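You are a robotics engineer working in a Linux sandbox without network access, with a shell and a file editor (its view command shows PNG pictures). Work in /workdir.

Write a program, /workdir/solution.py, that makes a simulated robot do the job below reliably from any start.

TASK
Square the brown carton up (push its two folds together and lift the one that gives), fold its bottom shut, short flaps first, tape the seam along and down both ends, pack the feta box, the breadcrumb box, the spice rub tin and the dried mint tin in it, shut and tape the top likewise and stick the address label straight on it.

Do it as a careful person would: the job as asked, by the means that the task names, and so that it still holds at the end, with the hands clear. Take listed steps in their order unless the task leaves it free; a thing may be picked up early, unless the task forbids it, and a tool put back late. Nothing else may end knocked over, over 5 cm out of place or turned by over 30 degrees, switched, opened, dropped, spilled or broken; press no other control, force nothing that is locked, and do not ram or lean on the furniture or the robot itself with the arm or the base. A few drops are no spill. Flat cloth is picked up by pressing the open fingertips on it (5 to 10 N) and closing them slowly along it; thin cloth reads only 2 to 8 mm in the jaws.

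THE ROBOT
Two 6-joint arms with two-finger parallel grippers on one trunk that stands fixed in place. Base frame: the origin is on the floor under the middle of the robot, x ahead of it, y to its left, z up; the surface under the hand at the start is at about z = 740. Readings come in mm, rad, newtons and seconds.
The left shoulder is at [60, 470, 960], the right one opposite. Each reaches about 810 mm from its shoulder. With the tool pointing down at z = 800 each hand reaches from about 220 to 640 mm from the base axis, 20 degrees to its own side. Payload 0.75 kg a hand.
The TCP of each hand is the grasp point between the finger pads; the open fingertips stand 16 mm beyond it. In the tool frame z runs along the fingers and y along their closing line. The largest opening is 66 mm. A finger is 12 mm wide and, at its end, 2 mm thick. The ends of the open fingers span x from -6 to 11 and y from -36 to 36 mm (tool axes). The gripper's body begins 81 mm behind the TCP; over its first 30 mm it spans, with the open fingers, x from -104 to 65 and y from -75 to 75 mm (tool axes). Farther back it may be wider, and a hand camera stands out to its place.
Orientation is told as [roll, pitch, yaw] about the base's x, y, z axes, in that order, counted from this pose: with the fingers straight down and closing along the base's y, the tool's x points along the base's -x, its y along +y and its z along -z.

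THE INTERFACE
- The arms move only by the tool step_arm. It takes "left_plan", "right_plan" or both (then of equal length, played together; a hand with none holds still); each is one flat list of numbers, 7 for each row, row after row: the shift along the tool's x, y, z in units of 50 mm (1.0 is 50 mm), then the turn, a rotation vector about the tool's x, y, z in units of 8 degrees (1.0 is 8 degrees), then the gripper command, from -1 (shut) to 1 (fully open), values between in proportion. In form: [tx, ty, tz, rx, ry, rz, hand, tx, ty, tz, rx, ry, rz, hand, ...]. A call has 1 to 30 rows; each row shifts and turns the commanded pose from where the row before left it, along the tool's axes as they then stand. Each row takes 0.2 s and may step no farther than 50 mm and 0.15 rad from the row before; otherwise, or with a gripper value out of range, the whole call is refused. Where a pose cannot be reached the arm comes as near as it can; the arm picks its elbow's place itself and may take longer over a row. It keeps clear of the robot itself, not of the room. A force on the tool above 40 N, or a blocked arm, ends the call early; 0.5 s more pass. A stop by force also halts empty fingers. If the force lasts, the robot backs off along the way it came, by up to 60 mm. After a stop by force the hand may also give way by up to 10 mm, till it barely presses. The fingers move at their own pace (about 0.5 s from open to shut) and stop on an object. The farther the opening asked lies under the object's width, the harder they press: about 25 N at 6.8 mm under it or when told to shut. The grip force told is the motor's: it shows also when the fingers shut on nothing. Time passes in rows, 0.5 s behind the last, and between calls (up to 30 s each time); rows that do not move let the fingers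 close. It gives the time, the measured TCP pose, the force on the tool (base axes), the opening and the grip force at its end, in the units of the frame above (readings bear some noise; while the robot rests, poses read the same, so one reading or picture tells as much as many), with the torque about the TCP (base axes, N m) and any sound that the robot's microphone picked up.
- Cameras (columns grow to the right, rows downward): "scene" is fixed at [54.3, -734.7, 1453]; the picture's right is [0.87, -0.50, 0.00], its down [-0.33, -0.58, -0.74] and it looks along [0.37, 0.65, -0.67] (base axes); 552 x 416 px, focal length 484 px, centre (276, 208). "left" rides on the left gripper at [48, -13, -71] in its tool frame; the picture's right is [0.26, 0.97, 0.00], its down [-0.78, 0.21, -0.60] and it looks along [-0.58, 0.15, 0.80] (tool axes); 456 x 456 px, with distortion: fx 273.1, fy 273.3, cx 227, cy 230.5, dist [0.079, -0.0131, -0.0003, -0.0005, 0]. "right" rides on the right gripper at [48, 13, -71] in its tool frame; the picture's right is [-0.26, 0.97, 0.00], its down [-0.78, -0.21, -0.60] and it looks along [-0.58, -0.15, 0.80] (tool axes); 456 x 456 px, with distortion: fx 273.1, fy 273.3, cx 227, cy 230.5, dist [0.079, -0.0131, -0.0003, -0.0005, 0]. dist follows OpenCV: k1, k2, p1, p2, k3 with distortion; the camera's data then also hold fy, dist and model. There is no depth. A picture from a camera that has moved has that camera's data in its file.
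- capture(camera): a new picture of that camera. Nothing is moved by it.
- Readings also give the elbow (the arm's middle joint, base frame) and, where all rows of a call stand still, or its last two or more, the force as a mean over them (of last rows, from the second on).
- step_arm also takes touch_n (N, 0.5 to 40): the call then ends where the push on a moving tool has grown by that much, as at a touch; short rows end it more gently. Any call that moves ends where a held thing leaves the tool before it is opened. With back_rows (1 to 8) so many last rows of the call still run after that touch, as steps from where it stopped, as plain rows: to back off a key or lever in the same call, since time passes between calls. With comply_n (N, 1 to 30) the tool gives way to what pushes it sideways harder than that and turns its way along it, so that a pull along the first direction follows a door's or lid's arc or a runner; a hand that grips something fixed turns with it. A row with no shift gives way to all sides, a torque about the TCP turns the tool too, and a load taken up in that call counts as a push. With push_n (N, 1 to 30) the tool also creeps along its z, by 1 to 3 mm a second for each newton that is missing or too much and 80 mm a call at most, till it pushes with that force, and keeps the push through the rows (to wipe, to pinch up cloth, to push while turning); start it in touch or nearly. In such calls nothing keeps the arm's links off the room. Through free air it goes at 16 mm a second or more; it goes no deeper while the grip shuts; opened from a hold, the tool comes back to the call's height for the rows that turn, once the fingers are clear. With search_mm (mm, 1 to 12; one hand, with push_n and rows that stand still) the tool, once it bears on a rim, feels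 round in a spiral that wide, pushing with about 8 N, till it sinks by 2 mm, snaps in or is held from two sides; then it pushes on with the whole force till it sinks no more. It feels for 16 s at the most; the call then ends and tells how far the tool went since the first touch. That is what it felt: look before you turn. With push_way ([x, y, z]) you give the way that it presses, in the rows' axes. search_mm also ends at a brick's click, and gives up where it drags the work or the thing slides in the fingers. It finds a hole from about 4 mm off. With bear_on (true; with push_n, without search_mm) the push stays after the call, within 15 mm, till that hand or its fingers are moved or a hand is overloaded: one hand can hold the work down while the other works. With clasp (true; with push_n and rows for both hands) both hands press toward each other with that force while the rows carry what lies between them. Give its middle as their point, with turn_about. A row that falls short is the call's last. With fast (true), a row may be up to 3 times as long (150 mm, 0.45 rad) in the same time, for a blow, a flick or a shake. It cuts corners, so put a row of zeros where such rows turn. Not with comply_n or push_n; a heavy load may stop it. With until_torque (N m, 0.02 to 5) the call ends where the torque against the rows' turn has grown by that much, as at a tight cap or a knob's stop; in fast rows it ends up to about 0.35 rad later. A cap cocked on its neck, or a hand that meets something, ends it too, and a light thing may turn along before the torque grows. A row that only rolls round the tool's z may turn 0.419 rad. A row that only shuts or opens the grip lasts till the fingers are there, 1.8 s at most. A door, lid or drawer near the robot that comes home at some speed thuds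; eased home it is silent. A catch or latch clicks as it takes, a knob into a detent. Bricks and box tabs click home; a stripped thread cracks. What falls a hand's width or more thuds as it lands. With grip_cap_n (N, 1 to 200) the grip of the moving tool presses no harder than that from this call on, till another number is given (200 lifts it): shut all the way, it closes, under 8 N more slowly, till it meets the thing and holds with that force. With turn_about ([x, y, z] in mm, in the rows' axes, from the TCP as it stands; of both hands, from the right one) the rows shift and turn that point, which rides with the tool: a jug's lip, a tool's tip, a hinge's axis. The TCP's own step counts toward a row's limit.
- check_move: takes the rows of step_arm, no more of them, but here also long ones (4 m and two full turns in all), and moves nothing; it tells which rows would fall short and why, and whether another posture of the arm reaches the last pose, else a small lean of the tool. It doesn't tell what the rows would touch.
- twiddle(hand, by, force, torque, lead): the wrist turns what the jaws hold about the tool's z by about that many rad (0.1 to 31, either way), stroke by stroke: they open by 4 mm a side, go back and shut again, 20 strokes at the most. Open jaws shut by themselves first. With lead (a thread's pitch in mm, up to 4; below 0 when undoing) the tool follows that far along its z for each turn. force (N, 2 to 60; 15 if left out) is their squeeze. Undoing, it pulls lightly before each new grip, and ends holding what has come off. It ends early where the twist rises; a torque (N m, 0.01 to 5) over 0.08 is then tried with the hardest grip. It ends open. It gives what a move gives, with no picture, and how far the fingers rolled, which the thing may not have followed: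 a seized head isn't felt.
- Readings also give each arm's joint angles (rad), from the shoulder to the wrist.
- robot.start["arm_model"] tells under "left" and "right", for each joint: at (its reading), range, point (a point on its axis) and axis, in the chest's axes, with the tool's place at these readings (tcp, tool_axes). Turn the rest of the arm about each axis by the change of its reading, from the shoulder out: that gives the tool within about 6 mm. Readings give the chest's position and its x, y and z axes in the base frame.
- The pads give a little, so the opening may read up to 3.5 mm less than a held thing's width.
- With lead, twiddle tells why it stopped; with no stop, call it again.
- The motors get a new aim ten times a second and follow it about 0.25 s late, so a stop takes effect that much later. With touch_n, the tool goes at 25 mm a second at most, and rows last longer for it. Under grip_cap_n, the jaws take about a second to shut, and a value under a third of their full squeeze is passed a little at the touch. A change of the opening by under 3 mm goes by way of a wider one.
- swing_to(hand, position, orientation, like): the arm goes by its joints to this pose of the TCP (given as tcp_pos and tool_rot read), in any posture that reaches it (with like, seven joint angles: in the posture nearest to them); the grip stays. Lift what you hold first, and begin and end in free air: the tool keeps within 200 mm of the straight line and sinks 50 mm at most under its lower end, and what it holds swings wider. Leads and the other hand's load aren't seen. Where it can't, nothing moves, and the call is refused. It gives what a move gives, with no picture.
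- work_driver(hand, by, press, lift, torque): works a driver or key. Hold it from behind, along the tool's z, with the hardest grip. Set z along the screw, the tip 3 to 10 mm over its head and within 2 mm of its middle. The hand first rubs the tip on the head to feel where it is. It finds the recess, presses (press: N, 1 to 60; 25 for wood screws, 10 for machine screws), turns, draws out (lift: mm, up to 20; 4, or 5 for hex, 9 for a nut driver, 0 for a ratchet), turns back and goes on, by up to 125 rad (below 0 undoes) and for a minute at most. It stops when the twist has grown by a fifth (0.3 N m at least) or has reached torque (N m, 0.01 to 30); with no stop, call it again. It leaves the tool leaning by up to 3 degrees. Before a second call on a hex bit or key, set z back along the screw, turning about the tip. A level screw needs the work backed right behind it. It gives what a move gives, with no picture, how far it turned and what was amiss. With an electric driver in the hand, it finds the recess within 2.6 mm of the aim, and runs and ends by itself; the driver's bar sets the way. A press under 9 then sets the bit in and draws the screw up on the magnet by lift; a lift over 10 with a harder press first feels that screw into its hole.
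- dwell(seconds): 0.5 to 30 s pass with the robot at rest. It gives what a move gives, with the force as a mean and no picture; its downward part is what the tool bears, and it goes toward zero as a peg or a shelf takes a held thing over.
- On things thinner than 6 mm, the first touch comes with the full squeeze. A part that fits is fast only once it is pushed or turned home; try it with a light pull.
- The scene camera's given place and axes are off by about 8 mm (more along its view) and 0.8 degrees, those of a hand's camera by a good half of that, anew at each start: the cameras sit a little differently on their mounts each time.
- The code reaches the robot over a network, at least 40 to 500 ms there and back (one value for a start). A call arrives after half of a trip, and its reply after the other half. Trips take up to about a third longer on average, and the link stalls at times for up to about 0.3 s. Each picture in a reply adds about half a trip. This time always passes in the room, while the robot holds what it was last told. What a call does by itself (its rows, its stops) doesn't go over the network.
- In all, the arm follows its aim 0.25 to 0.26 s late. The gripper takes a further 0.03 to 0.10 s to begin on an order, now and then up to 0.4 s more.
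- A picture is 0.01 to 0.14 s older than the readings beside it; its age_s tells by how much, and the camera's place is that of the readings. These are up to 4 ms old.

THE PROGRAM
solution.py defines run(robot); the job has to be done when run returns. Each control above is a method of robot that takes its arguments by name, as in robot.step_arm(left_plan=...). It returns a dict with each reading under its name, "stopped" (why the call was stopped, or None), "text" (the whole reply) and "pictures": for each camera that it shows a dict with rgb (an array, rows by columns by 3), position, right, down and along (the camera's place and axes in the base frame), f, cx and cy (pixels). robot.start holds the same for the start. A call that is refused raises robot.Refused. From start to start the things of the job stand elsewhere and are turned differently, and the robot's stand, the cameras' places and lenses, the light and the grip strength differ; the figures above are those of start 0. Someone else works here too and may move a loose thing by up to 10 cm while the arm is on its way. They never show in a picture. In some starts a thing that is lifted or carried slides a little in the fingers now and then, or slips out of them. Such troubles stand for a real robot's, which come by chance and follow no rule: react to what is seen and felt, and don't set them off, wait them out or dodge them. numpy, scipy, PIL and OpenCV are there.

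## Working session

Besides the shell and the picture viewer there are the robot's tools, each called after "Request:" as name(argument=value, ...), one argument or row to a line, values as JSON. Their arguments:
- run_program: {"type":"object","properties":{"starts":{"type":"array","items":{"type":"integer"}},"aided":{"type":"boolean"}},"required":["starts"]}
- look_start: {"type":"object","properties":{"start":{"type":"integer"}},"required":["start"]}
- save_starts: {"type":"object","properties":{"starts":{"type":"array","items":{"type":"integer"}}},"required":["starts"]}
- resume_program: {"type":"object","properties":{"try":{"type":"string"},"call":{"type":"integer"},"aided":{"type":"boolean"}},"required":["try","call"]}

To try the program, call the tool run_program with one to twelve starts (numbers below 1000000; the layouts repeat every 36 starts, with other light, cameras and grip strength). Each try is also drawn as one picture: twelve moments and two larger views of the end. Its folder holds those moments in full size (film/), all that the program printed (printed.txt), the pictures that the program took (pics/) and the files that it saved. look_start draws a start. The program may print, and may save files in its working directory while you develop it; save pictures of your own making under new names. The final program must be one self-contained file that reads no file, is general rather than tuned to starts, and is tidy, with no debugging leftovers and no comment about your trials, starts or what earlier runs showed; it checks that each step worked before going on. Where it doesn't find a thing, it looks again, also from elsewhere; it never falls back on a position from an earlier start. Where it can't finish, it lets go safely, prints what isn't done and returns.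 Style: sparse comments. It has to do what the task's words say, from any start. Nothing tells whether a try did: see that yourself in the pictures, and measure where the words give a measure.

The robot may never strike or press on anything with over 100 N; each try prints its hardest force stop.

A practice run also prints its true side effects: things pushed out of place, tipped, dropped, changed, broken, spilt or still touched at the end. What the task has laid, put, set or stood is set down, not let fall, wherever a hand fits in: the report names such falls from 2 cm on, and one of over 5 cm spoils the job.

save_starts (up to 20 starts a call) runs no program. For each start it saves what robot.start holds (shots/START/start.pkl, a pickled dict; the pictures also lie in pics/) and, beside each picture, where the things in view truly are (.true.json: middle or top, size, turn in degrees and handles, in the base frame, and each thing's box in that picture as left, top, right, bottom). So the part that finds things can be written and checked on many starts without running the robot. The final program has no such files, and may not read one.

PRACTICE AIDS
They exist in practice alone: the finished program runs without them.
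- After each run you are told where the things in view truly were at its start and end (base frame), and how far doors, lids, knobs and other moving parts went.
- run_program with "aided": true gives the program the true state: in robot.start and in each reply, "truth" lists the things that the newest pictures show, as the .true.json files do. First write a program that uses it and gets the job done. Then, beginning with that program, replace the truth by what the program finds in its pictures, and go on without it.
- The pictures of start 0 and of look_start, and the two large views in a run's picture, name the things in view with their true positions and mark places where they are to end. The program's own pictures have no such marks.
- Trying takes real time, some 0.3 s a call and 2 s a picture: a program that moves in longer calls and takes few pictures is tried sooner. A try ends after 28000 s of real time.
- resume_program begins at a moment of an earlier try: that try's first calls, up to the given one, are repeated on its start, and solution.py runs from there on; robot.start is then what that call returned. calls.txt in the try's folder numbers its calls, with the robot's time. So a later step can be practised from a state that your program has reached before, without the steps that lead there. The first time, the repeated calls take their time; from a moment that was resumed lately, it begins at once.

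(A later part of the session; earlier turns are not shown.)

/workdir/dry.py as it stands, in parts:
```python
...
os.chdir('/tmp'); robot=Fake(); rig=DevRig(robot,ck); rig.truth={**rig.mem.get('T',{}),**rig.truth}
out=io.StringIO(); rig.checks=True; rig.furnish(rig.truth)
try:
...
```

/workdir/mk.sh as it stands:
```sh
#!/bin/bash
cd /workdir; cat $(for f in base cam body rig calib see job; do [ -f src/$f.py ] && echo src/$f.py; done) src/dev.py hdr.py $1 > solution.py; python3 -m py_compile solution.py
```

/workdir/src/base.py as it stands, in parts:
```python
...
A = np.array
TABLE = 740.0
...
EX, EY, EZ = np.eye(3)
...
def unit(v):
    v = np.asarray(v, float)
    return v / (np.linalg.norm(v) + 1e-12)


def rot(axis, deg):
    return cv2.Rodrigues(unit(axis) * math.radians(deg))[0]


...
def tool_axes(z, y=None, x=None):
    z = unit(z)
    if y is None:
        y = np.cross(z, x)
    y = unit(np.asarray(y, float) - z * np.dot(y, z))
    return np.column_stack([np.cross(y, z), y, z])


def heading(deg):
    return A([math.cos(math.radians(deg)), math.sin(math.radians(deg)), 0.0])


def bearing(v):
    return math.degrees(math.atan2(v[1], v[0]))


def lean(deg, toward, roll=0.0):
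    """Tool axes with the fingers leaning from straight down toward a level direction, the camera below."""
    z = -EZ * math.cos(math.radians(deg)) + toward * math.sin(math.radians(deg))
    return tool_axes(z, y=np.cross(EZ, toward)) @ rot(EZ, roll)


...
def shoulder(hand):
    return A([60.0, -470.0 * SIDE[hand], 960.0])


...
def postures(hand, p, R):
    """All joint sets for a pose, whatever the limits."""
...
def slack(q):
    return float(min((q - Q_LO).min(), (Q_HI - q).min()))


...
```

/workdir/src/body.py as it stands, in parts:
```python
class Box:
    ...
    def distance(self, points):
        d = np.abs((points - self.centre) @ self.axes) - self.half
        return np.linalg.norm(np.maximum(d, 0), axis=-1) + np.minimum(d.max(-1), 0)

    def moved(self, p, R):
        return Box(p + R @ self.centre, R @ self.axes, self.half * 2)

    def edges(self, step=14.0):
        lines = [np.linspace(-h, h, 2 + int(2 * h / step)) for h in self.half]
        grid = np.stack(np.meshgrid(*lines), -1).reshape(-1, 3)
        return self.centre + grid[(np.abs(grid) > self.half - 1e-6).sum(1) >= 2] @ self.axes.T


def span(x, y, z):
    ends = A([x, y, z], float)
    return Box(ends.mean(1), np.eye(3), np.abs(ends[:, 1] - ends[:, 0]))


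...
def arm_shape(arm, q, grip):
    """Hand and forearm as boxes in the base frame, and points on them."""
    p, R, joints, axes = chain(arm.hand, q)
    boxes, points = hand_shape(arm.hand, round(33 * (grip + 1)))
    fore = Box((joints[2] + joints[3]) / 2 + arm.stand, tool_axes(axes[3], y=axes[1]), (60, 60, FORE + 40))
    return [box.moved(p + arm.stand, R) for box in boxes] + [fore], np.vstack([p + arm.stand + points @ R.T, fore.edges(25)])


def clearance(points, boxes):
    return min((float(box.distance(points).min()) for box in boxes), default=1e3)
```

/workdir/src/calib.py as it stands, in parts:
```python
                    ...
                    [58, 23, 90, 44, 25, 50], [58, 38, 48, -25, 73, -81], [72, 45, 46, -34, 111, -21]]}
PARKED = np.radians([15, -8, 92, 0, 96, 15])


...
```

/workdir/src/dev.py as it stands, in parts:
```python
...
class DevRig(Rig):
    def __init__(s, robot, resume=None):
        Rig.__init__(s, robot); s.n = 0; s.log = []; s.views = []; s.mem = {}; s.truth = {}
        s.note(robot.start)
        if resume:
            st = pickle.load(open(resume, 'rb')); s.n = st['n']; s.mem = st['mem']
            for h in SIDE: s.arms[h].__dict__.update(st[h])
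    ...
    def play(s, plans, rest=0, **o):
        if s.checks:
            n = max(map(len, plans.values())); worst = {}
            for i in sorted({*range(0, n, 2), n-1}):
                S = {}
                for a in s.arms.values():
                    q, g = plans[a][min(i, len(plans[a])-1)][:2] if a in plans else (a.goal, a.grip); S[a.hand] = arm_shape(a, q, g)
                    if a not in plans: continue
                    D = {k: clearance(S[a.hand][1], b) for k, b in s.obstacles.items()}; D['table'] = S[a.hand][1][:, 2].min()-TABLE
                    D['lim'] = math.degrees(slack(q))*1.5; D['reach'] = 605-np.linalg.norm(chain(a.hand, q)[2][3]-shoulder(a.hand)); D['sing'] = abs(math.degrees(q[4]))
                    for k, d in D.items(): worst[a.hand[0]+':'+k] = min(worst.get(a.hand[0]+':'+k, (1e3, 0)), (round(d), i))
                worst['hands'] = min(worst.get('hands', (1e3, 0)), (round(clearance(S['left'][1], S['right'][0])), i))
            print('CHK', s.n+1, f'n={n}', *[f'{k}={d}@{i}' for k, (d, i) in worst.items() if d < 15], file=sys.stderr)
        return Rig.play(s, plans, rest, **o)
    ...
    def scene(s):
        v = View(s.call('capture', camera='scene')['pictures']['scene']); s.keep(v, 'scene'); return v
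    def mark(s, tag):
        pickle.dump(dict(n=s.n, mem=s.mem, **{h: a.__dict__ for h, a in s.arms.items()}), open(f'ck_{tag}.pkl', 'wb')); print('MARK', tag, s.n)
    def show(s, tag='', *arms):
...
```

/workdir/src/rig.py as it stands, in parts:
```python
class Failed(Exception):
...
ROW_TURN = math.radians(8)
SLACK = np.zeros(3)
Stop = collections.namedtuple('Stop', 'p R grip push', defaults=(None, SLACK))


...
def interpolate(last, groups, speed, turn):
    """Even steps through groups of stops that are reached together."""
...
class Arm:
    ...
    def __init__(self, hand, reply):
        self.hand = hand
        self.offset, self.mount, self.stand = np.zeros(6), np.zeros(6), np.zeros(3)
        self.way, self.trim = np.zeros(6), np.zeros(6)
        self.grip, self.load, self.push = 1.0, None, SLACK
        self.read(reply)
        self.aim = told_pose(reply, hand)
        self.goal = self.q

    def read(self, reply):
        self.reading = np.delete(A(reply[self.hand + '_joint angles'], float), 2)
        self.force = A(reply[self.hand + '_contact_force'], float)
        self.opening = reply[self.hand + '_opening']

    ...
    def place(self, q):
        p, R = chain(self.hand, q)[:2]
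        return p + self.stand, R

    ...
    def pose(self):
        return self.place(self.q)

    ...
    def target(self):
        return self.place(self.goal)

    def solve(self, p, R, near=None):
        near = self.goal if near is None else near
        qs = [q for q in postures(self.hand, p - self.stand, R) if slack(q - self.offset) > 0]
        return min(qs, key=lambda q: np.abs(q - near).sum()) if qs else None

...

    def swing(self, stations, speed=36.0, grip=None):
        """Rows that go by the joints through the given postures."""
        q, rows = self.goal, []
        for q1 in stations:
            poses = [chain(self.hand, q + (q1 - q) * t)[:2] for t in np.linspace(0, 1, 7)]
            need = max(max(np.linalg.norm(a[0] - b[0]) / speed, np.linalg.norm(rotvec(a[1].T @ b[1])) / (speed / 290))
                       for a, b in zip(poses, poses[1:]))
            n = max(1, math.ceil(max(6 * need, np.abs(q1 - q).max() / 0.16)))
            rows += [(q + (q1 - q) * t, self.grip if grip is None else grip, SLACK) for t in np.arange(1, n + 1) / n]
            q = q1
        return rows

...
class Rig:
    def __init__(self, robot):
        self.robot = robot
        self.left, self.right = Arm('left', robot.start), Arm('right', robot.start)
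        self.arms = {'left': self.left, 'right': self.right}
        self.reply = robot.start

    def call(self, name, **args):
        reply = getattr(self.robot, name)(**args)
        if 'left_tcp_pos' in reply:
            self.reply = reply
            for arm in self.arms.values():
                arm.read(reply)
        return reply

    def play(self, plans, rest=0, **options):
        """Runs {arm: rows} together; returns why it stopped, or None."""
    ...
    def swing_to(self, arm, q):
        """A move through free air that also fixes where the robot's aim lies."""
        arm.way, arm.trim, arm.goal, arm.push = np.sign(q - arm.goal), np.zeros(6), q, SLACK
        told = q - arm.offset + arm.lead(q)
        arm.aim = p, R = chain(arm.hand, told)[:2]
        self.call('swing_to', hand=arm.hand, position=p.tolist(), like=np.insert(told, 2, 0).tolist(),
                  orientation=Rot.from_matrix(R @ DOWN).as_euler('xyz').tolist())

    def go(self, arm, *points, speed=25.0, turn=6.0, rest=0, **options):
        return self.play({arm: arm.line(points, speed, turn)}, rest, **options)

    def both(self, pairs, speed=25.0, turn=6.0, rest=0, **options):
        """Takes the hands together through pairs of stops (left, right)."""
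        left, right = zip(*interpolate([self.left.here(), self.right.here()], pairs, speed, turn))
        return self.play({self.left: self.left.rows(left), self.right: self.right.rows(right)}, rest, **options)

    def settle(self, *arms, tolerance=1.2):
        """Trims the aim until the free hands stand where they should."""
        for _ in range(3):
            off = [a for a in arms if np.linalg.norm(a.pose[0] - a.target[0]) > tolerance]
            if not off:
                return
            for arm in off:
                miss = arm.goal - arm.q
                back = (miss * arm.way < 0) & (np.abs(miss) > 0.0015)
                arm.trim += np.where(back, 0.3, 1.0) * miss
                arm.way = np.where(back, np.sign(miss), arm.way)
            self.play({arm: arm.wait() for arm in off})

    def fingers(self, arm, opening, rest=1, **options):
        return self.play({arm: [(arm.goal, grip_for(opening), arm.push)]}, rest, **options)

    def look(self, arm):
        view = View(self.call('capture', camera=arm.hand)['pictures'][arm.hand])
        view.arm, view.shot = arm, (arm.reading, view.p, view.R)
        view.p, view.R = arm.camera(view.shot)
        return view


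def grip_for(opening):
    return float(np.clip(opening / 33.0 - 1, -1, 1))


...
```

```bash
cd /workdir && python3 - <<'E'
s=open('src/rig.py').read()
s=s.replace("self.grip, self.load, self.push = 1.0, None, SLACK","self.grip, self.load, self.push = 1.0, None, SLACK\n        self.held = np.zeros((0, 3))")
s=s.replace("    def swing(self, stations","""    def ease(self, q):
        \"\"\"Degrees to spare before a joint's stop, a stretched elbow or a straight wrist.\"\"\"
        return math.degrees(min(slack(q - self.offset), q[2] - 0.4, abs(q[4]) - 0.08))

    def follow(self, stops, start=None):
        \"\"\"The easiest way through the stops, as its ease and its joint sets.\"\"\"
        first = Stop(*stops[0])
        path = [first] + [s for s, in interpolate([first], [[s] for s in stops[1:]], 45, 12)]
        best = -99.0, None
        for q in postures(self.hand, first.p - self.stand, first.R) if start is None else [start]:
            qs = [q]
            for stop in path:
                q = self.solve(stop.p, stop.R, q)
                if q is None or np.abs(q - qs[-1]).max() > 0.9:
                    break
                qs.append(q)
            else:
                ease = min(map(self.ease, qs[1:]))
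                if ease > best[0]:
                    best = ease, [(q, stop.grip) for q, stop in zip(qs[1:], path)]
        return best

    def swing(self, stations""")
s=s.replace("        self.reply = robot.start\n","        self.reply = robot.start\n        self.world = {}\n")
s=s.replace("    def settle(self","""    def room(self, arm, way, but=()):
        \"\"\"Least clearance along a way of (joints, grip) from the table, the things and the other arm.\"\"\"
        other = self.right if arm is self.left else self.left
        boxes = [box for name, parts in self.world.items() if name not in but for box in parts]
        if 'arm' not in but:
            boxes += arm_shape(other, other.goal, other.grip)[0]
        points = np.vstack([arm_shape(arm, q, arm.grip if grip is None else grip)[1] for q, grip, *_ in way])
        return min(clearance(points, boxes), 1e3 if 'table' in but else points[:, 2].min() - TABLE)

    def choose(self, arm, options, but=('carton', 'table', 'arm'), enough=12.0):
        \"\"\"The first of the {option: stops} with ease and room to spare, else the best; and its first posture.\"\"\"
        best = -99.0, None, None
        for option, stops in options.items():
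            score, way = arm.follow(stops)
            if way and score > best[0]:
                score = min(score, self.room(arm, way, but))
                if score > best[0]:
                    best = score, option, way[0][0]
            if best[0] >= enough:
                break
        if best[0] < -6:
            raise Failed(f'the {arm.hand} arm finds no room to work')
        return best[1:]

    def travel(self, arm, q, grip=None, speed=36.0):
        \"\"\"Goes to a posture by the joints, over whatever is in the way.\"\"\"
        def raised(q, by):
            p, R = arm.place(q)
            inward = unit((shoulder(arm.hand) - p) * [1, 1, 0])
            ups = (arm.solve(p + EZ * by + inward * k, R, q) for k in (0, 40, 90))
            return [up for up in ups if up is not None and np.abs(up - q).max() < 1.2][:1]

        grip = arm.grip if grip is None else grip
        need = min(25.0, self.room(arm, [(arm.goal, arm.grip)]) - 3, self.room(arm, [(q, grip)]) - 3)
        best = -1e3, None
        for a, b, parked in ((0, 0, 0), (0, 90, 0), (90, 0, 0), (90, 90, 0), (180, 180, 0), (0, 0, 1), (120, 120, 1)):
            route = (raised(arm.goal, a) if a else []) + [PARKED] * parked + (raised(q, b) if b else []) + [q]
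            rows = arm.swing(route, speed, grip)
            room = self.room(arm, rows[::2])
            best = max(best, (room, rows), key=lambda pair: pair[0])
            if room >= need:
                break
        if best[0] < min(need, 0) - 5:
            raise Failed(f'the {arm.hand} arm finds no free way')
        self.play({arm: best[1]})

    def settle(self""")
s=s.replace("SLACK = np.zeros(3)\n","SLACK = np.zeros(3)\nPARKED = np.radians([15, -8, 92, 0, 96, 15])\n")
open('src/rig.py','w').write(s)
s=open('src/calib.py').read().replace("PARKED = np.radians([15, -8, 92, 0, 96, 15])\n",""); open('src/calib.py','w').write(s)
s=open('src/body.py').read()
s=s.replace("np.vstack([p + arm.stand + points @ R.T, fore.edges(25)])","np.vstack([p + arm.stand + np.vstack([points, arm.held]) @ R.T, fore.edges(25)])")
s=s.replace("""    return min((float(box.distance(points).min()) for box in boxes), default=1e3)""","""    least = 200.0
    for box in boxes:
        near = points[np.abs(points - box.centre).max(1) < np.linalg.norm(box.half) + least]
        if len(near):
            least = min(least, float(box.distance(near).min()))
    return least""")
open('src/body.py','w').write(s)
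E
cat > src/job.py <<'E'
MID = A([3.75, 0.0, 15.5])
UNDER = A([9.0, 0.0, 15.5])
SHUT = -1.0
RIM = {'lying': 0.0, 'bottom': 177.5, 'top': 100.5}
LID = 8.0


class Carton:
    """x runs along the seam to the right, y across it, z up from the short flaps' creases."""

    def __init__(self, centre, turn, side):
        self.centre, self.turn, self.side = A([centre[0], centre[1], TABLE]), turn, side
        self.e, self.n = heading(turn), heading(turn + 90)
        self.axes = rot(EZ, turn)

    def at(self, x, y, z):
        return self.centre + self.axes @ A([x, y, z + RIM[self.side]])

    def boxes(self, above=85.0, wide=167.0):
        shape = span((-119, 119), (-wide / 2, wide / 2), (0, RIM[self.side] + above))
        return [shape.moved(self.centre, self.axes)]


def flap_point(angle, radius, off):
    """Inward and upward from the crease to a point outside a flap that is folded in by the angle; and the way to push."""
    s, c = math.sin(math.radians(angle)), math.cos(math.radians(angle))
    return radius * s - off * c, radius * c + off * s, (c, -s)


def clasp_and_turn(rig, path, lift, drop):
    """Carries the carton between the hands by its end walls along (centre, turn, roll, right hand's tilt)."""
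    left, right = rig.left, rig.right

    def left_stop(frame, option, gap=0.0, force=10.0):
        e = heading(frame[1])
        return at(frame[0] - e * (118.5 + gap), lean(option[0], heading(option[1])), SHUT, e * force, MID)

    def right_stop(frame, option, gap=0.0, force=10.0):
        e = heading(frame[1])
        R = rot(e, frame[2]) @ lean(90 - frame[3], -e, option)
        return at(frame[0] + e * (118.5 + gap), R, grip_for(62), -e * force, MID)

    def above(frame, by):
        return (frame[0] + EZ * by, *frame[1:])

    keys = [path[0], above(path[0], lift), *path[1:-1], above(path[-1], drop), above(path[-1], 10)]
    frames = [tuple(x + (y - x) * t for x, y in zip(a, b)) for a, b in zip(keys, keys[1:])
              for t in np.linspace(0, 1, 2 + int(max(abs(b[1] - a[1]), abs(b[2] - a[2])) / 9))[1:]]
    picks = {}
    for arm, stop, options in ((left, left_stop, [(k, h) for k in (62, 70, 54) for h in (-80, -48, -90, -38)]),
                               (right, right_stop, (0, 180))):
        ways = {o: [stop(above(path[0], 50), o, 30, 0), stop(path[0], o, 15, 0), *[stop(f, o) for f in frames],
                    stop(path[-1], o, 25, 0)] for o in options}
        picks[arm], q = rig.choose(arm, ways, ('carton', 'arm'))
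        rig.travel(arm, q, ways[picks[arm]][0].grip)

    def pair(frame, gap=0.0, force=10.0):
        return left_stop(frame, picks[left], gap, force), right_stop(frame, picks[right], gap, force)

    rig.both([pair(path[0], 15, 0)], 20)
    rig.settle(left, right, tolerance=2.5)
    rig.both([pair(path[0], 0, 2), pair(path[0])], 5)
    rig.both([pair(f) for f in frames], 15)
    end = above(path[-1], -2)
    rig.both([pair(end), pair(end), pair(end, 0, 0), pair(path[-1], 14, 0)], 4)
    rig.both([pair(above(path[-1], 30), 35, 0)])


def stand_up(rig, tube, goal):
    start, end = tube.centre + EZ * 83.5, goal.at(0, 0, -46.5)
    middle = (start + end) / 2 * [1, 1, 0] + EZ * (TABLE + 195)
    clasp_and_turn(rig, [(start, tube.turn, 0, 28), (middle, (tube.turn + goal.turn) / 2, -60, 0), (end, goal.turn, -90, -20)], 90, 30)
    rig.world['carton'] = goal.boxes()


def fold_short_flaps(rig, box):
    """Leaves the right flap creased flat and the left hand pinning the left one, and the carton with it."""
    left, right = rig.left, rig.right

    def left_stop(option, angle, off=4.0, force=0.0):
        inward, up, _ = flap_point(angle, np.interp(angle, [0, 100], [55, 38]), off)
        return at(box.at(inward - 115, 25, up), lean(option[0], heading(box.turn + option[1])), SHUT, -EZ * force, UNDER)

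    def right_stop(angle, off=4.0, force=0.0):
        inward, up, (a, b) = flap_point(angle, np.interp(angle, [0, 100, 155], [55, 40, 32]), off)
        R = lean(np.interp(angle, [0, 90, 155], [42, 34, 12]), -box.e)
        return at(box.at(115 - inward, 0, up), R, SHUT, (EZ * b - box.e * a) * force, UNDER)

    ways = {(k, h): [left_stop((k, h), 0, 45), left_stop((k, h), 50), left_stop((k, h), 112)]
            for k in (58, 64) for h in (0, 10, -10, 20, -20, -30)}
    pick, q = rig.choose(left, ways)
    rig.travel(left, q, SHUT)
    rig.travel(right, rig.choose(right, {0: [right_stop(0, 45), right_stop(155)]})[1], SHUT)
    rig.both([(left_stop(pick, 0, 18), right_stop(0, 18))], 15)
    rig.settle(left, right, tolerance=2.0)
    rig.both([(left_stop(pick, a), right_stop(a)) for a in range(0, 101, 10)], 10)
    rig.go(left, left_stop(pick, 110, force=15), speed=4)
    rig.go(right, *[right_stop(a, force=5) for a in range(105, 156, 10)], speed=10)
    rig.call('dwell', seconds=7)
    rig.go(right, *[right_stop(a, 6) for a in range(145, 70, -10)], speed=8)
    rig.go(right, Stop(right.target[0] + EZ * 50 + box.e * 50, right.target[1]))


def fold_long_flaps(rig, box, start=0):
    """One hand pins the carton while the other folds; leaves the left hand holding both flaps down."""
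    left, right = rig.left, rig.right

    def stop(side, R, x, angle, off=0.0, force=None):
        outside = np.interp(angle, [-60, 0, 90], [10, 5, 3.5]) + off
        inward, up, (a, b) = flap_point(angle, np.interp(angle, [-60, 0, 90], [80, 68, 56]), outside)
        force = np.interp(angle, [start, start + 25, 90], [0, 4, 5]) if force is None else force
        return at(box.at(x, side * (80 - inward), up + 4.3), R, SHUT, (EZ * b - side * box.n * a) * force, A([6, 0, 15.5]))

    def arc(side, R, x):
        ready = stop(side, R, x, start, 28, 0)
        return [ready._replace(p=ready.p + EZ * 45), ready] + [stop(side, R, x, a) for a in range(start, 91, 10)]

    near = lean(48, heading(box.turn + 163))
    rig.travel(right, rig.choose(right, {0: arc(-1, near, -45)})[1], SHUT)
    rig.go(right, *arc(-1, near, -45), stop(-1, near, -45, 90, force=16), speed=11)
    p, R = left.target
    rig.go(left, Stop(p + EZ * 14, R), Stop(p + EZ * 25 - box.e * 30, R), Stop(p + EZ * 60 - box.e * 80, R), speed=12)
    tools = {(k, h): lean(k, heading(box.turn + h)) for k in (56, 62, 68) for h in (-14, -4, -24, -34, 4)}
    pick, q = rig.choose(left, {o: arc(1, R, -55) for o, R in tools.items()})
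    rig.world['carton'] = box.boxes(LID) + [span((-115, 115), (78, 85 - 80 * math.sin(math.radians(start))), (0, 85)).moved(box.at(0, 0, 0), box.axes)]
    rig.travel(left, q, SHUT)
    rig.go(left, *arc(1, tools[pick], -55), speed=11)
    rig.call('dwell', seconds=5)
    rig.both([(stop(1, tools[pick], -55, a, 5, 0), stop(-1, near, -45, a, 5, 0)) for a in range(88, 40, -9)], 9)
    rig.both([tuple(Stop(arm.target[0] + EZ * 40 + box.e * s, arm.target[1]) for arm, s in ((left, -20), (right, 90)))])
    rig.world['carton'] = box.boxes(55)


def hold_seam(rig, box):
    left = rig.left
    ways = {(k, h): [at(box.at(-58, 0, z), lean(k, heading(box.turn + h)), 1.0, tip=UNDER) for z in (85, LID)]
            for k in (54, 60) for h in (0, 8, -8, 16, -16, -25)}
    pick, q = rig.choose(left, ways)
    rig.travel(left, q, 1.0)
    rig.settle(left, tolerance=2.0)
    down = ways[pick][1]
    rig.go(left, down._replace(push=-EZ * 10), down._replace(push=-EZ * 22), speed=9)
    rig.world['carton'] = box.boxes(LID)


ROLLER = A([141.0, -47.5, 0.0])
HOLD = A([-54.0, -16.5, -3.0])
DROOP = 57.0
GUN_SHAPE = [span((-18, 89), (-43, 63), (-29, 29)), span((-153, -18), (-28, -5), (-17, 17)), span((89, 153), (-60, -5), (-29, 29))]


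def gun_grip(slant):
    """The tool's axes in the gun's, the camera toward the roller."""
    return tool_axes([math.sin(math.radians(slant)), 0, -math.cos(math.radians(slant))], y=-EY)


def gun_lift(gun, slant, hang):
    """The hand as it raises the handle and the gun hangs from it by so many degrees, its nose on the table."""
    centre, axes = gun
    nose = A([150.0, HOLD[1], -29.0])
    return Stop(centre + axes @ (nose + rot(EY, hang) @ (HOLD - nose)), axes @ gun_grip(slant))


def take_gun(rig, gun):
    right = rig.right

    def way(slant):
        p, R = gun_lift(gun, slant, 0)[:2]
        up = [gun_lift(gun, slant, a) for a in np.linspace(0, DROOP - slant, 5)[1:]]
        return [Stop(p + EZ * 90, R, 0.7), Stop(p + EZ * 35, R), Stop(p, R), *up, Stop(up[-1].p + EZ * 60, R)]

    slant, q = rig.choose(right, {k: way(k) for k in (35, 25, 40, 12, 0)}, ('gun', 'table'))
    stops = way(slant)
    rig.travel(right, q, 0.7)
    rig.go(right, stops[1])
    rig.settle(right)
    rig.go(right, stops[2], speed=10)
    rig.settle(right)
    rig.fingers(right, 0)
    if not 15 < right.opening < 28:
        raise Failed('the tape gun is not in the hand')
    G = gun_grip(DROOP)
    right.load = 0.45, G.T @ (A([20, 0, 0]) - HOLD)
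    rig.go(right, *stops[3:], speed=10, rest=2)
    right.held = (np.vstack([box.edges(25) for box in GUN_SHAPE]) - HOLD) @ G
    del rig.world['gun']
    return slant


def roller_at(box, x, z, lean_deg, along=0.0, up=0.0):
    """The stop that has the roller at x, z over the lid, the handle leaning ahead, pushing along the run and up."""
    ahead, g = -box.e, math.radians(lean_deg)
    down, side = -EZ * math.cos(g) - ahead * math.sin(g), np.cross(EZ, ahead)
    axes = np.column_stack([down, np.cross(side, down), side])
    return Stop(box.at(x, 0, LID + z) + axes @ (HOLD - ROLLER), axes @ gun_grip(DROOP), None, ahead * along + EZ * up)
E
cat > hdr.py <<'E'
def teller(rig):
    L,Rr=rig.left,rig.right
    def tell(tag,look=None):
        rig.look(look) if look else rig.scene()
        TT={t['name']:t for t in rig.log[-1][3]['truth']}; T={n[13:]:t for n,t in TT.items() if 'brown carton' in n}; g=TT.get('red tape gun'); p,R=Rr.pose
        w=rig.mem.get('side','bottom'); pose=true_box(rig)
        print(rig.n,tag,*[f"{n[0]}={t['now']:.0f}" for n,t in sorted(T.items()) if 'now' in t and w in n],pose and (pose[0].round(),round(pose[1],1)),'e',(L.pose[0]-L.target[0]).round(0),(Rr.pose[0]-Rr.target[0]).round(0),*([(gun_grip(DROOP)@R.T@(A(c)-p)+HOLD).round() for c in (g['centre'],g['handles'][0])] if g and Rr.grip<0 and np.linalg.norm(g['centre']-p)<100 else []))
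    return tell
def true_box(rig):
    T={t['name'][13:]:t for t in rig.log[-1][3].get('truth') or [] if 'brown carton' in t['name']}
    for a,b in (('left','right'),('front','back')):
        for w in ('bottom','top'):
            if f'{a} {w} flap' in T and f'{b} {w} flap' in T:
                p,q=A(T[f'{a} {w} flap']['pivot']),A(T[f'{b} {w} flap']['pivot']); return (p+q)[:2]/2,(bearing(q-p)-(a=='front')*90+135)%180-135
def world_from_truth(rig):
    T=rig.mem['T']
    rig.world={n.split()[0]:[Box(t['centre'],rot(EZ,t['yaw']),t['size'])] for n,t in T.items() if 'size' in t and 'centre' in t and 'carton' not in n and 'gun' not in n}
    t=T['red tape gun']; gun=A(t['centre']),rot(EZ,t['yaw']); rig.world['gun']=[b.moved(*gun) for b in GUN_SHAPE]; return gun
def placed(rig,box):
    p=true_box(rig)
    return box if rig.checks or not p else Carton(p[0],p[1],box.side)
E
python3 - <<'E'
s=open('/workdir/src/dev.py').read()
s=s.replace("s.mem = st['mem']","s.mem = st['mem']; s.world = {k: [Box(*b) for b in v] for k, v in st.get('world', {}).items()}")
s=s.replace("dict(n=s.n, mem=s.mem,","dict(n=s.n, mem=s.mem, world={k: [(b.centre, b.axes, b.half*2) for b in v] for k, v in s.world.items()},")
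s=s.replace("for k, b in s.obstacles.items()}","for k, b in s.world.items() if k != 'carton'}")
s=s.replace("print('CHK', s.n+1, f'n={n}', *[f'{k}={d}@{i}' for k, (d, i) in worst.items() if d < 15], file=sys.stderr)","W = [f'{k}={d}@{i}' for k, (d, i) in worst.items() if d < 10]\n            if W: print('CHK', s.n+1, f'n={n}', sys._getframe(2).f_code.co_name, *W, file=sys.stderr)")
open('/workdir/src/dev.py','w').write(s)
E
sed -i 's/; rig.furnish(rig.truth)//' dry.py
cat > exp17.py <<'E'
RESUME='/workdir/runs/027_start25/ck_square.pkl'
def experiment(rig):
    L,Rr=rig.left,rig.right; tell=teller(rig); gun=world_from_truth(rig)
    rig.swing_to(Rr,Rr.goal)
    tube=Carton([418,-238],-88,'lying'); rig.world['carton']=tube.boxes(167,262)
    box=Carton([420,-235],-45,'bottom'); stand_up(rig,tube,box); tell('stands'); box=placed(rig,box); rig.mem['box']=(box.centre,box.turn,box.side); rig.mark('stands')
    fold_short_flaps(rig,box); tell('short'); rig.mark('short')
    fold_long_flaps(rig,box); tell('long'); box=placed(rig,box); rig.mem['box']=(box.centre,box.turn,box.side); rig.mark('long')
    hold_seam(rig,box); tell('held'); rig.mark('held')
    rig.mem['slant']=take_gun(rig,gun); tell('gun',Rr)
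    way=[roller_at(box,175,-10,3),roller_at(box,150,-38,3),roller_at(box,130,12,5),roller_at(box,-115,12,48),roller_at(box,-131,-78,53),roller_at(box,-131,-78,25)]
    rig.travel(Rr,rig.choose(Rr,{0:way})[1],speed=24); rig.go(Rr,way[1]); rig.settle(Rr); tell('wall'); rig.mark('wall')
E
./mk.sh exp17.py && time python3 dry.py
```

```text
Traceback (most recent call last):
  File "/workdir/dry.py", line 24, in <module>
    with contextlib.redirect_stdout(out): GG['experiment'](rig)
                                          ~~~~~~~~~~~~~~~~^^^^^
  File "solution.py", line 936, in experiment
    rig.mem['slant']=take_gun(rig,gun); tell('gun',Rr)
                     ~~~~~~~~^^^^^^^^^
  File "solution.py", line 829, in take_gun
    raise Failed('the tape gun is not in the hand')
Failed: the tape gun is not in the handCHK 72 n=10 clasp_and_turn r:lim=8@8
CHK 73 n=2 clasp_and_turn r:lim=8@0
CHK 76 n=16 fold_short_flaps r:lim=4@14 r:reach=7@15
CHK 77 n=2 fold_short_flaps r:lim=9@0
CHK 101 n=1 take_gun r:gun=-12@0

real	0m1.200s
user	0m1.177s
sys	0m0.108s
```

```bash
cd /workdir && ls && wc -l src/*.py *.py && cat mk.sh
```

```text
__pycache__
ba.py
calib0.py
calib1.py
calib2.py
calib3.py
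chk004.py
chkcal.py
dry.py
exp1.py
exp10.py
exp11.py
exp12.py
exp13.py
exp14.py
exp15.py
exp16.py
exp17.py
exp2.py
exp3.py
exp4.py
exp5.py
exp6.py
exp7.py
exp8.py
exp9.py
feas.py
feas2.py
gunm.py
hdr.py
hull.py
lay.py
lib.py
mk.sh
mont.py
overlay.py
pickviews.py
pics
plans.py
plot.py
runs
servo1.py
servo2.py
servo3.py
servo4.py
shots
solution.py
src
start0
v
   112 src/base.py
    51 src/body.py
   159 src/calib.py
    31 src/cam.py
    62 src/dev.py
   195 src/job.py
   295 src/rig.py
    76 ba.py
    27 calib0.py
    39 calib1.py
    34 calib2.py
    59 calib3.py
    33 chk004.py
    29 chkcal.py
    28 dry.py
    23 exp1.py
    28 exp10.py
    28 exp11.py
    25 exp12.py
    20 exp13.py
    15 exp14.py
    39 exp15.py
    14 exp16.py
    12 exp17.py
    27 exp2.py
    17 exp3.py
    27 exp4.py
    35 exp5.py
    18 exp6.py
    15 exp7.py
    41 exp8.py
    22 exp9.py
    28 feas.py
    29 feas2.py
    16 gunm.py
    21 hdr.py
    14 hull.py
    14 lay.py
    34 lib.py
    17 mont.py
    23 overlay.py
    49 pickviews.py
    25 plans.py
    18 plot.py
    36 servo1.py
    20 servo2.py
    18 servo3.py
    12 servo4.py
   938 solution.py
  2948 total
#!/bin/bash
cd /workdir; cat $(for f in base cam body rig calib see job; do [ -f src/$f.py ] && echo src/$f.py; done) src/dev.py hdr.py $1 > solution.py; python3 -m py_compile solution.py
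```

```bash
cd /workdir && cat src/base.py src/cam.py src/body.py
```

```text
import collections
import functools
import math
import numpy as np
import cv2
from scipy.spatial.transform import Rotation as Rot
from scipy.optimize import least_squares

A = np.array
TABLE = 740.0
DOWN = np.diag([-1.0, 1.0, -1.0])
EX, EY, EZ = np.eye(3)
TIP = A([-1.5, 0.0, 15.5])
SIDE = {'left': -1.0, 'right': 1.0}
Q_LO = A([-3.054, -1.815, 0.2, -3.054, -1.832, -3.054])
Q_HI = A([3.054, 1.221, 3.106, 3.054, 2.199, 3.054])
UPPER, BEND, FORE, HAND = math.hypot(300, 60), math.atan2(60, 300), 300.0, 199.8


def unit(v):
    v = np.asarray(v, float)
    return v / (np.linalg.norm(v) + 1e-12)


def rot(axis, deg):
    return cv2.Rodrigues(unit(axis) * math.radians(deg))[0]


def rotvec(R):
    return Rot.from_matrix(R).as_rotvec()


def from_rotvec(v):
    return cv2.Rodrigues(np.asarray(v, float))[0]


def tool_axes(z, y=None, x=None):
    z = unit(z)
    if y is None:
        y = np.cross(z, x)
    y = unit(np.asarray(y, float) - z * np.dot(y, z))
    return np.column_stack([np.cross(y, z), y, z])


def heading(deg):
    return A([math.cos(math.radians(deg)), math.sin(math.radians(deg)), 0.0])


def bearing(v):
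    return math.degrees(math.atan2(v[1], v[0]))


def lean(deg, toward, roll=0.0):
    """Tool axes with the fingers leaning from straight down toward a level direction, the camera below."""
    z = -EZ * math.cos(math.radians(deg)) + toward * math.sin(math.radians(deg))
    return tool_axes(z, y=np.cross(EZ, toward)) @ rot(EZ, roll)


def _ry(a):
    c, s = math.cos(a), math.sin(a)
    return A([[c, 0, s], [0, 1, 0], [-s, 0, c]])


def _rz(a):
    c, s = math.cos(a), math.sin(a)
    return A([[c, -s, 0], [s, c, 0], [0, 0, 1]])


def shoulder(hand):
    return A([60.0, -470.0 * SIDE[hand], 960.0])


def chain(hand, q):
    """TCP, tool axes, joint points and joint axes."""
    s, S = SIDE[hand], shoulder(hand)
    R1 = _rz(s * q[0])
    E = S + R1 @ _ry(q[1] + BEND) @ EZ * UPPER
    R3 = R1 @ _ry(q[1] + q[2])
    W = E + R3[:, 2] * FORE
    R4 = R3 @ _rz(s * q[3])
    R5 = R4 @ _ry(q[4])
    R = R5 @ _rz(s * q[5])
    axes = A([s * EZ, R1[:, 1], R1[:, 1], s * R3[:, 2], R4[:, 1], s * R5[:, 2]])
    return W + R[:, 2] * HAND, R, A([S, S, E, W, W, W]), axes


def postures(hand, p, R):
    """All joint sets for a pose, whatever the limits."""
    s = SIDE[hand]
    w = p - R[:, 2] * HAND - shoulder(hand)
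    d = np.linalg.norm(w)
    c = (d * d - UPPER ** 2 - FORE ** 2) / (2 * UPPER * FORE)
    if abs(c) > 1:
        return []
    e = math.acos(c)
    head = math.atan2(w[1], w[0])
    q1 = math.atan2(math.hypot(w[0], w[1]), w[2]) - math.atan2(FORE * math.sin(e), UPPER + FORE * c) - BEND
    M = (_rz(head) @ _ry(q1 + e + BEND)).T @ R
    b = math.acos(max(-1.0, min(1.0, M[2, 2])))
    return [A([s * head, q1, e + BEND, s * math.atan2(k * M[1, 2], k * M[0, 2]), k * b,
               s * math.atan2(k * M[2, 1], -k * M[2, 0])]) for k in (1, -1)]


def slack(q):
    return float(min((q - Q_LO).min(), (Q_HI - q).min()))


def ik(hand, p, R, near=None):
    qs = [q for q in postures(hand, p, R) if slack(q) > 0]
    if not qs:
        return None
    return qs[0] if near is None else min(qs, key=lambda q: np.abs(q - near).sum())
class View:
    """A picture with its camera; R holds the picture's right, down and along as columns."""

    def __init__(self, pic):
        self.rgb = np.ascontiguousarray(pic['rgb'])
        self.p = A(pic['position'], float)
        u, _, vt = np.linalg.svd(np.column_stack([pic['right'], pic['down'], pic['along']]))
        self.R = u @ vt
        self.f = A([pic['f'], pic.get('fy', pic['f'])], float)
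        self.c = A([pic['cx'], pic['cy']], float)
        self.dist = A(pic.get('dist', np.zeros(5)), float)
        self.h, self.w = self.rgb.shape[:2]

    def project(self, P, p=None, R=None):
        X = (np.asarray(P, float) - (self.p if p is None else p)) @ (self.R if R is None else R)
        z = np.maximum(X[..., 2], 1.0)
        x, y = X[..., 0] / z, X[..., 1] / z
        k1, k2, p1, p2, _ = self.dist
        r2 = np.minimum(x * x + y * y, 3.0)
        k = 1 + k1 * r2 + k2 * r2 * r2
        return np.stack([x * k + 2 * p1 * x * y + p2 * (r2 + 2 * x * x),
                         y * k + p1 * (r2 + 2 * y * y) + 2 * p2 * x * y], -1) * self.f + self.c

    def rays(self, uv):
        n = (np.asarray(uv, float).reshape(-1, 2) - self.c) / self.f
        n = cv2.undistortPoints(n.reshape(-1, 1, 2), np.eye(3), self.dist).reshape(-1, 2)
        return np.column_stack([n, np.ones(len(n))]) @ self.R.T

    def on_level(self, uv, z):
        d = self.rays(uv)
        return self.p + d * ((z - self.p[2]) / np.minimum(d[:, 2], -1e-3))[:, None]
class Box:
    def __init__(self, centre, axes, size):
        self.centre, self.axes, self.half = A(centre, float), axes, A(size, float) / 2

    def distance(self, points):
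        d = np.abs((points - self.centre) @ self.axes) - self.half
        return np.linalg.norm(np.maximum(d, 0), axis=-1) + np.minimum(d.max(-1), 0)

    def moved(self, p, R):
        return Box(p + R @ self.centre, R @ self.axes, self.half * 2)

    def edges(self, step=14.0):
        lines = [np.linspace(-h, h, 2 + int(2 * h / step)) for h in self.half]
        grid = np.stack(np.meshgrid(*lines), -1).reshape(-1, 3)
        return self.centre + grid[(np.abs(grid) > self.half - 1e-6).sum(1) >= 2] @ self.axes.T


def span(x, y, z):
    ends = A([x, y, z], float)
    return Box(ends.mean(1), np.eye(3), np.abs(ends[:, 1] - ends[:, 0]))


@functools.lru_cache(None)
def hand_shape(hand, opening):
    """The hand as boxes in the tool's axes, and points on them."""
    s, g = SIDE[hand], opening / 2
    boxes = [span((-24, 24), (-75, 75), (-100, -73)), span((-38, 15), (-22, 22), (-133, -100)),
             span((-110, -62), (-22, 22), (-138, -96)), span((-62, -38), (-10, 10), (-133, -117)),
             span((24, 62), (5 * s, 21 * s), (-92, -65)), span((-36, 36), (-36, 36), (-230, -133))]
    for k in (-1, 1):
        boxes += [span(x, (k * g, k * (g + thick)), z) for x, thick, z in (
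            ((-2, 10), 4, (5, 15.5)), ((-6, 13), 9, (-7, 5)), ((-14, 16), 15, (-20, -7)),
            ((-22, 22), 20, (-35, -20)), ((-26, 27), 23, (-73, -35)))]
    return boxes, np.vstack([box.edges() for box in boxes])


def arm_shape(arm, q, grip):
    """Hand and forearm as boxes in the base frame, and points on them."""
    p, R, joints, axes = chain(arm.hand, q)
    boxes, points = hand_shape(arm.hand, round(33 * (grip + 1)))
    fore = Box((joints[2] + joints[3]) / 2 + arm.stand, tool_axes(axes[3], y=axes[1]), (60, 60, FORE + 40))
    return [box.moved(p + arm.stand, R) for box in boxes] + [fore], np.vstack([p + arm.stand + np.vstack([points, arm.held]) @ R.T, fore.edges(25)])


def clearance(points, boxes):
    least = 200.0
    for box in boxes:
        near = points[np.abs(points - box.centre).max(1) < np.linalg.norm(box.half) + least]
        if len(near):
            least = min(least, float(box.distance(near).min()))
    return least
```

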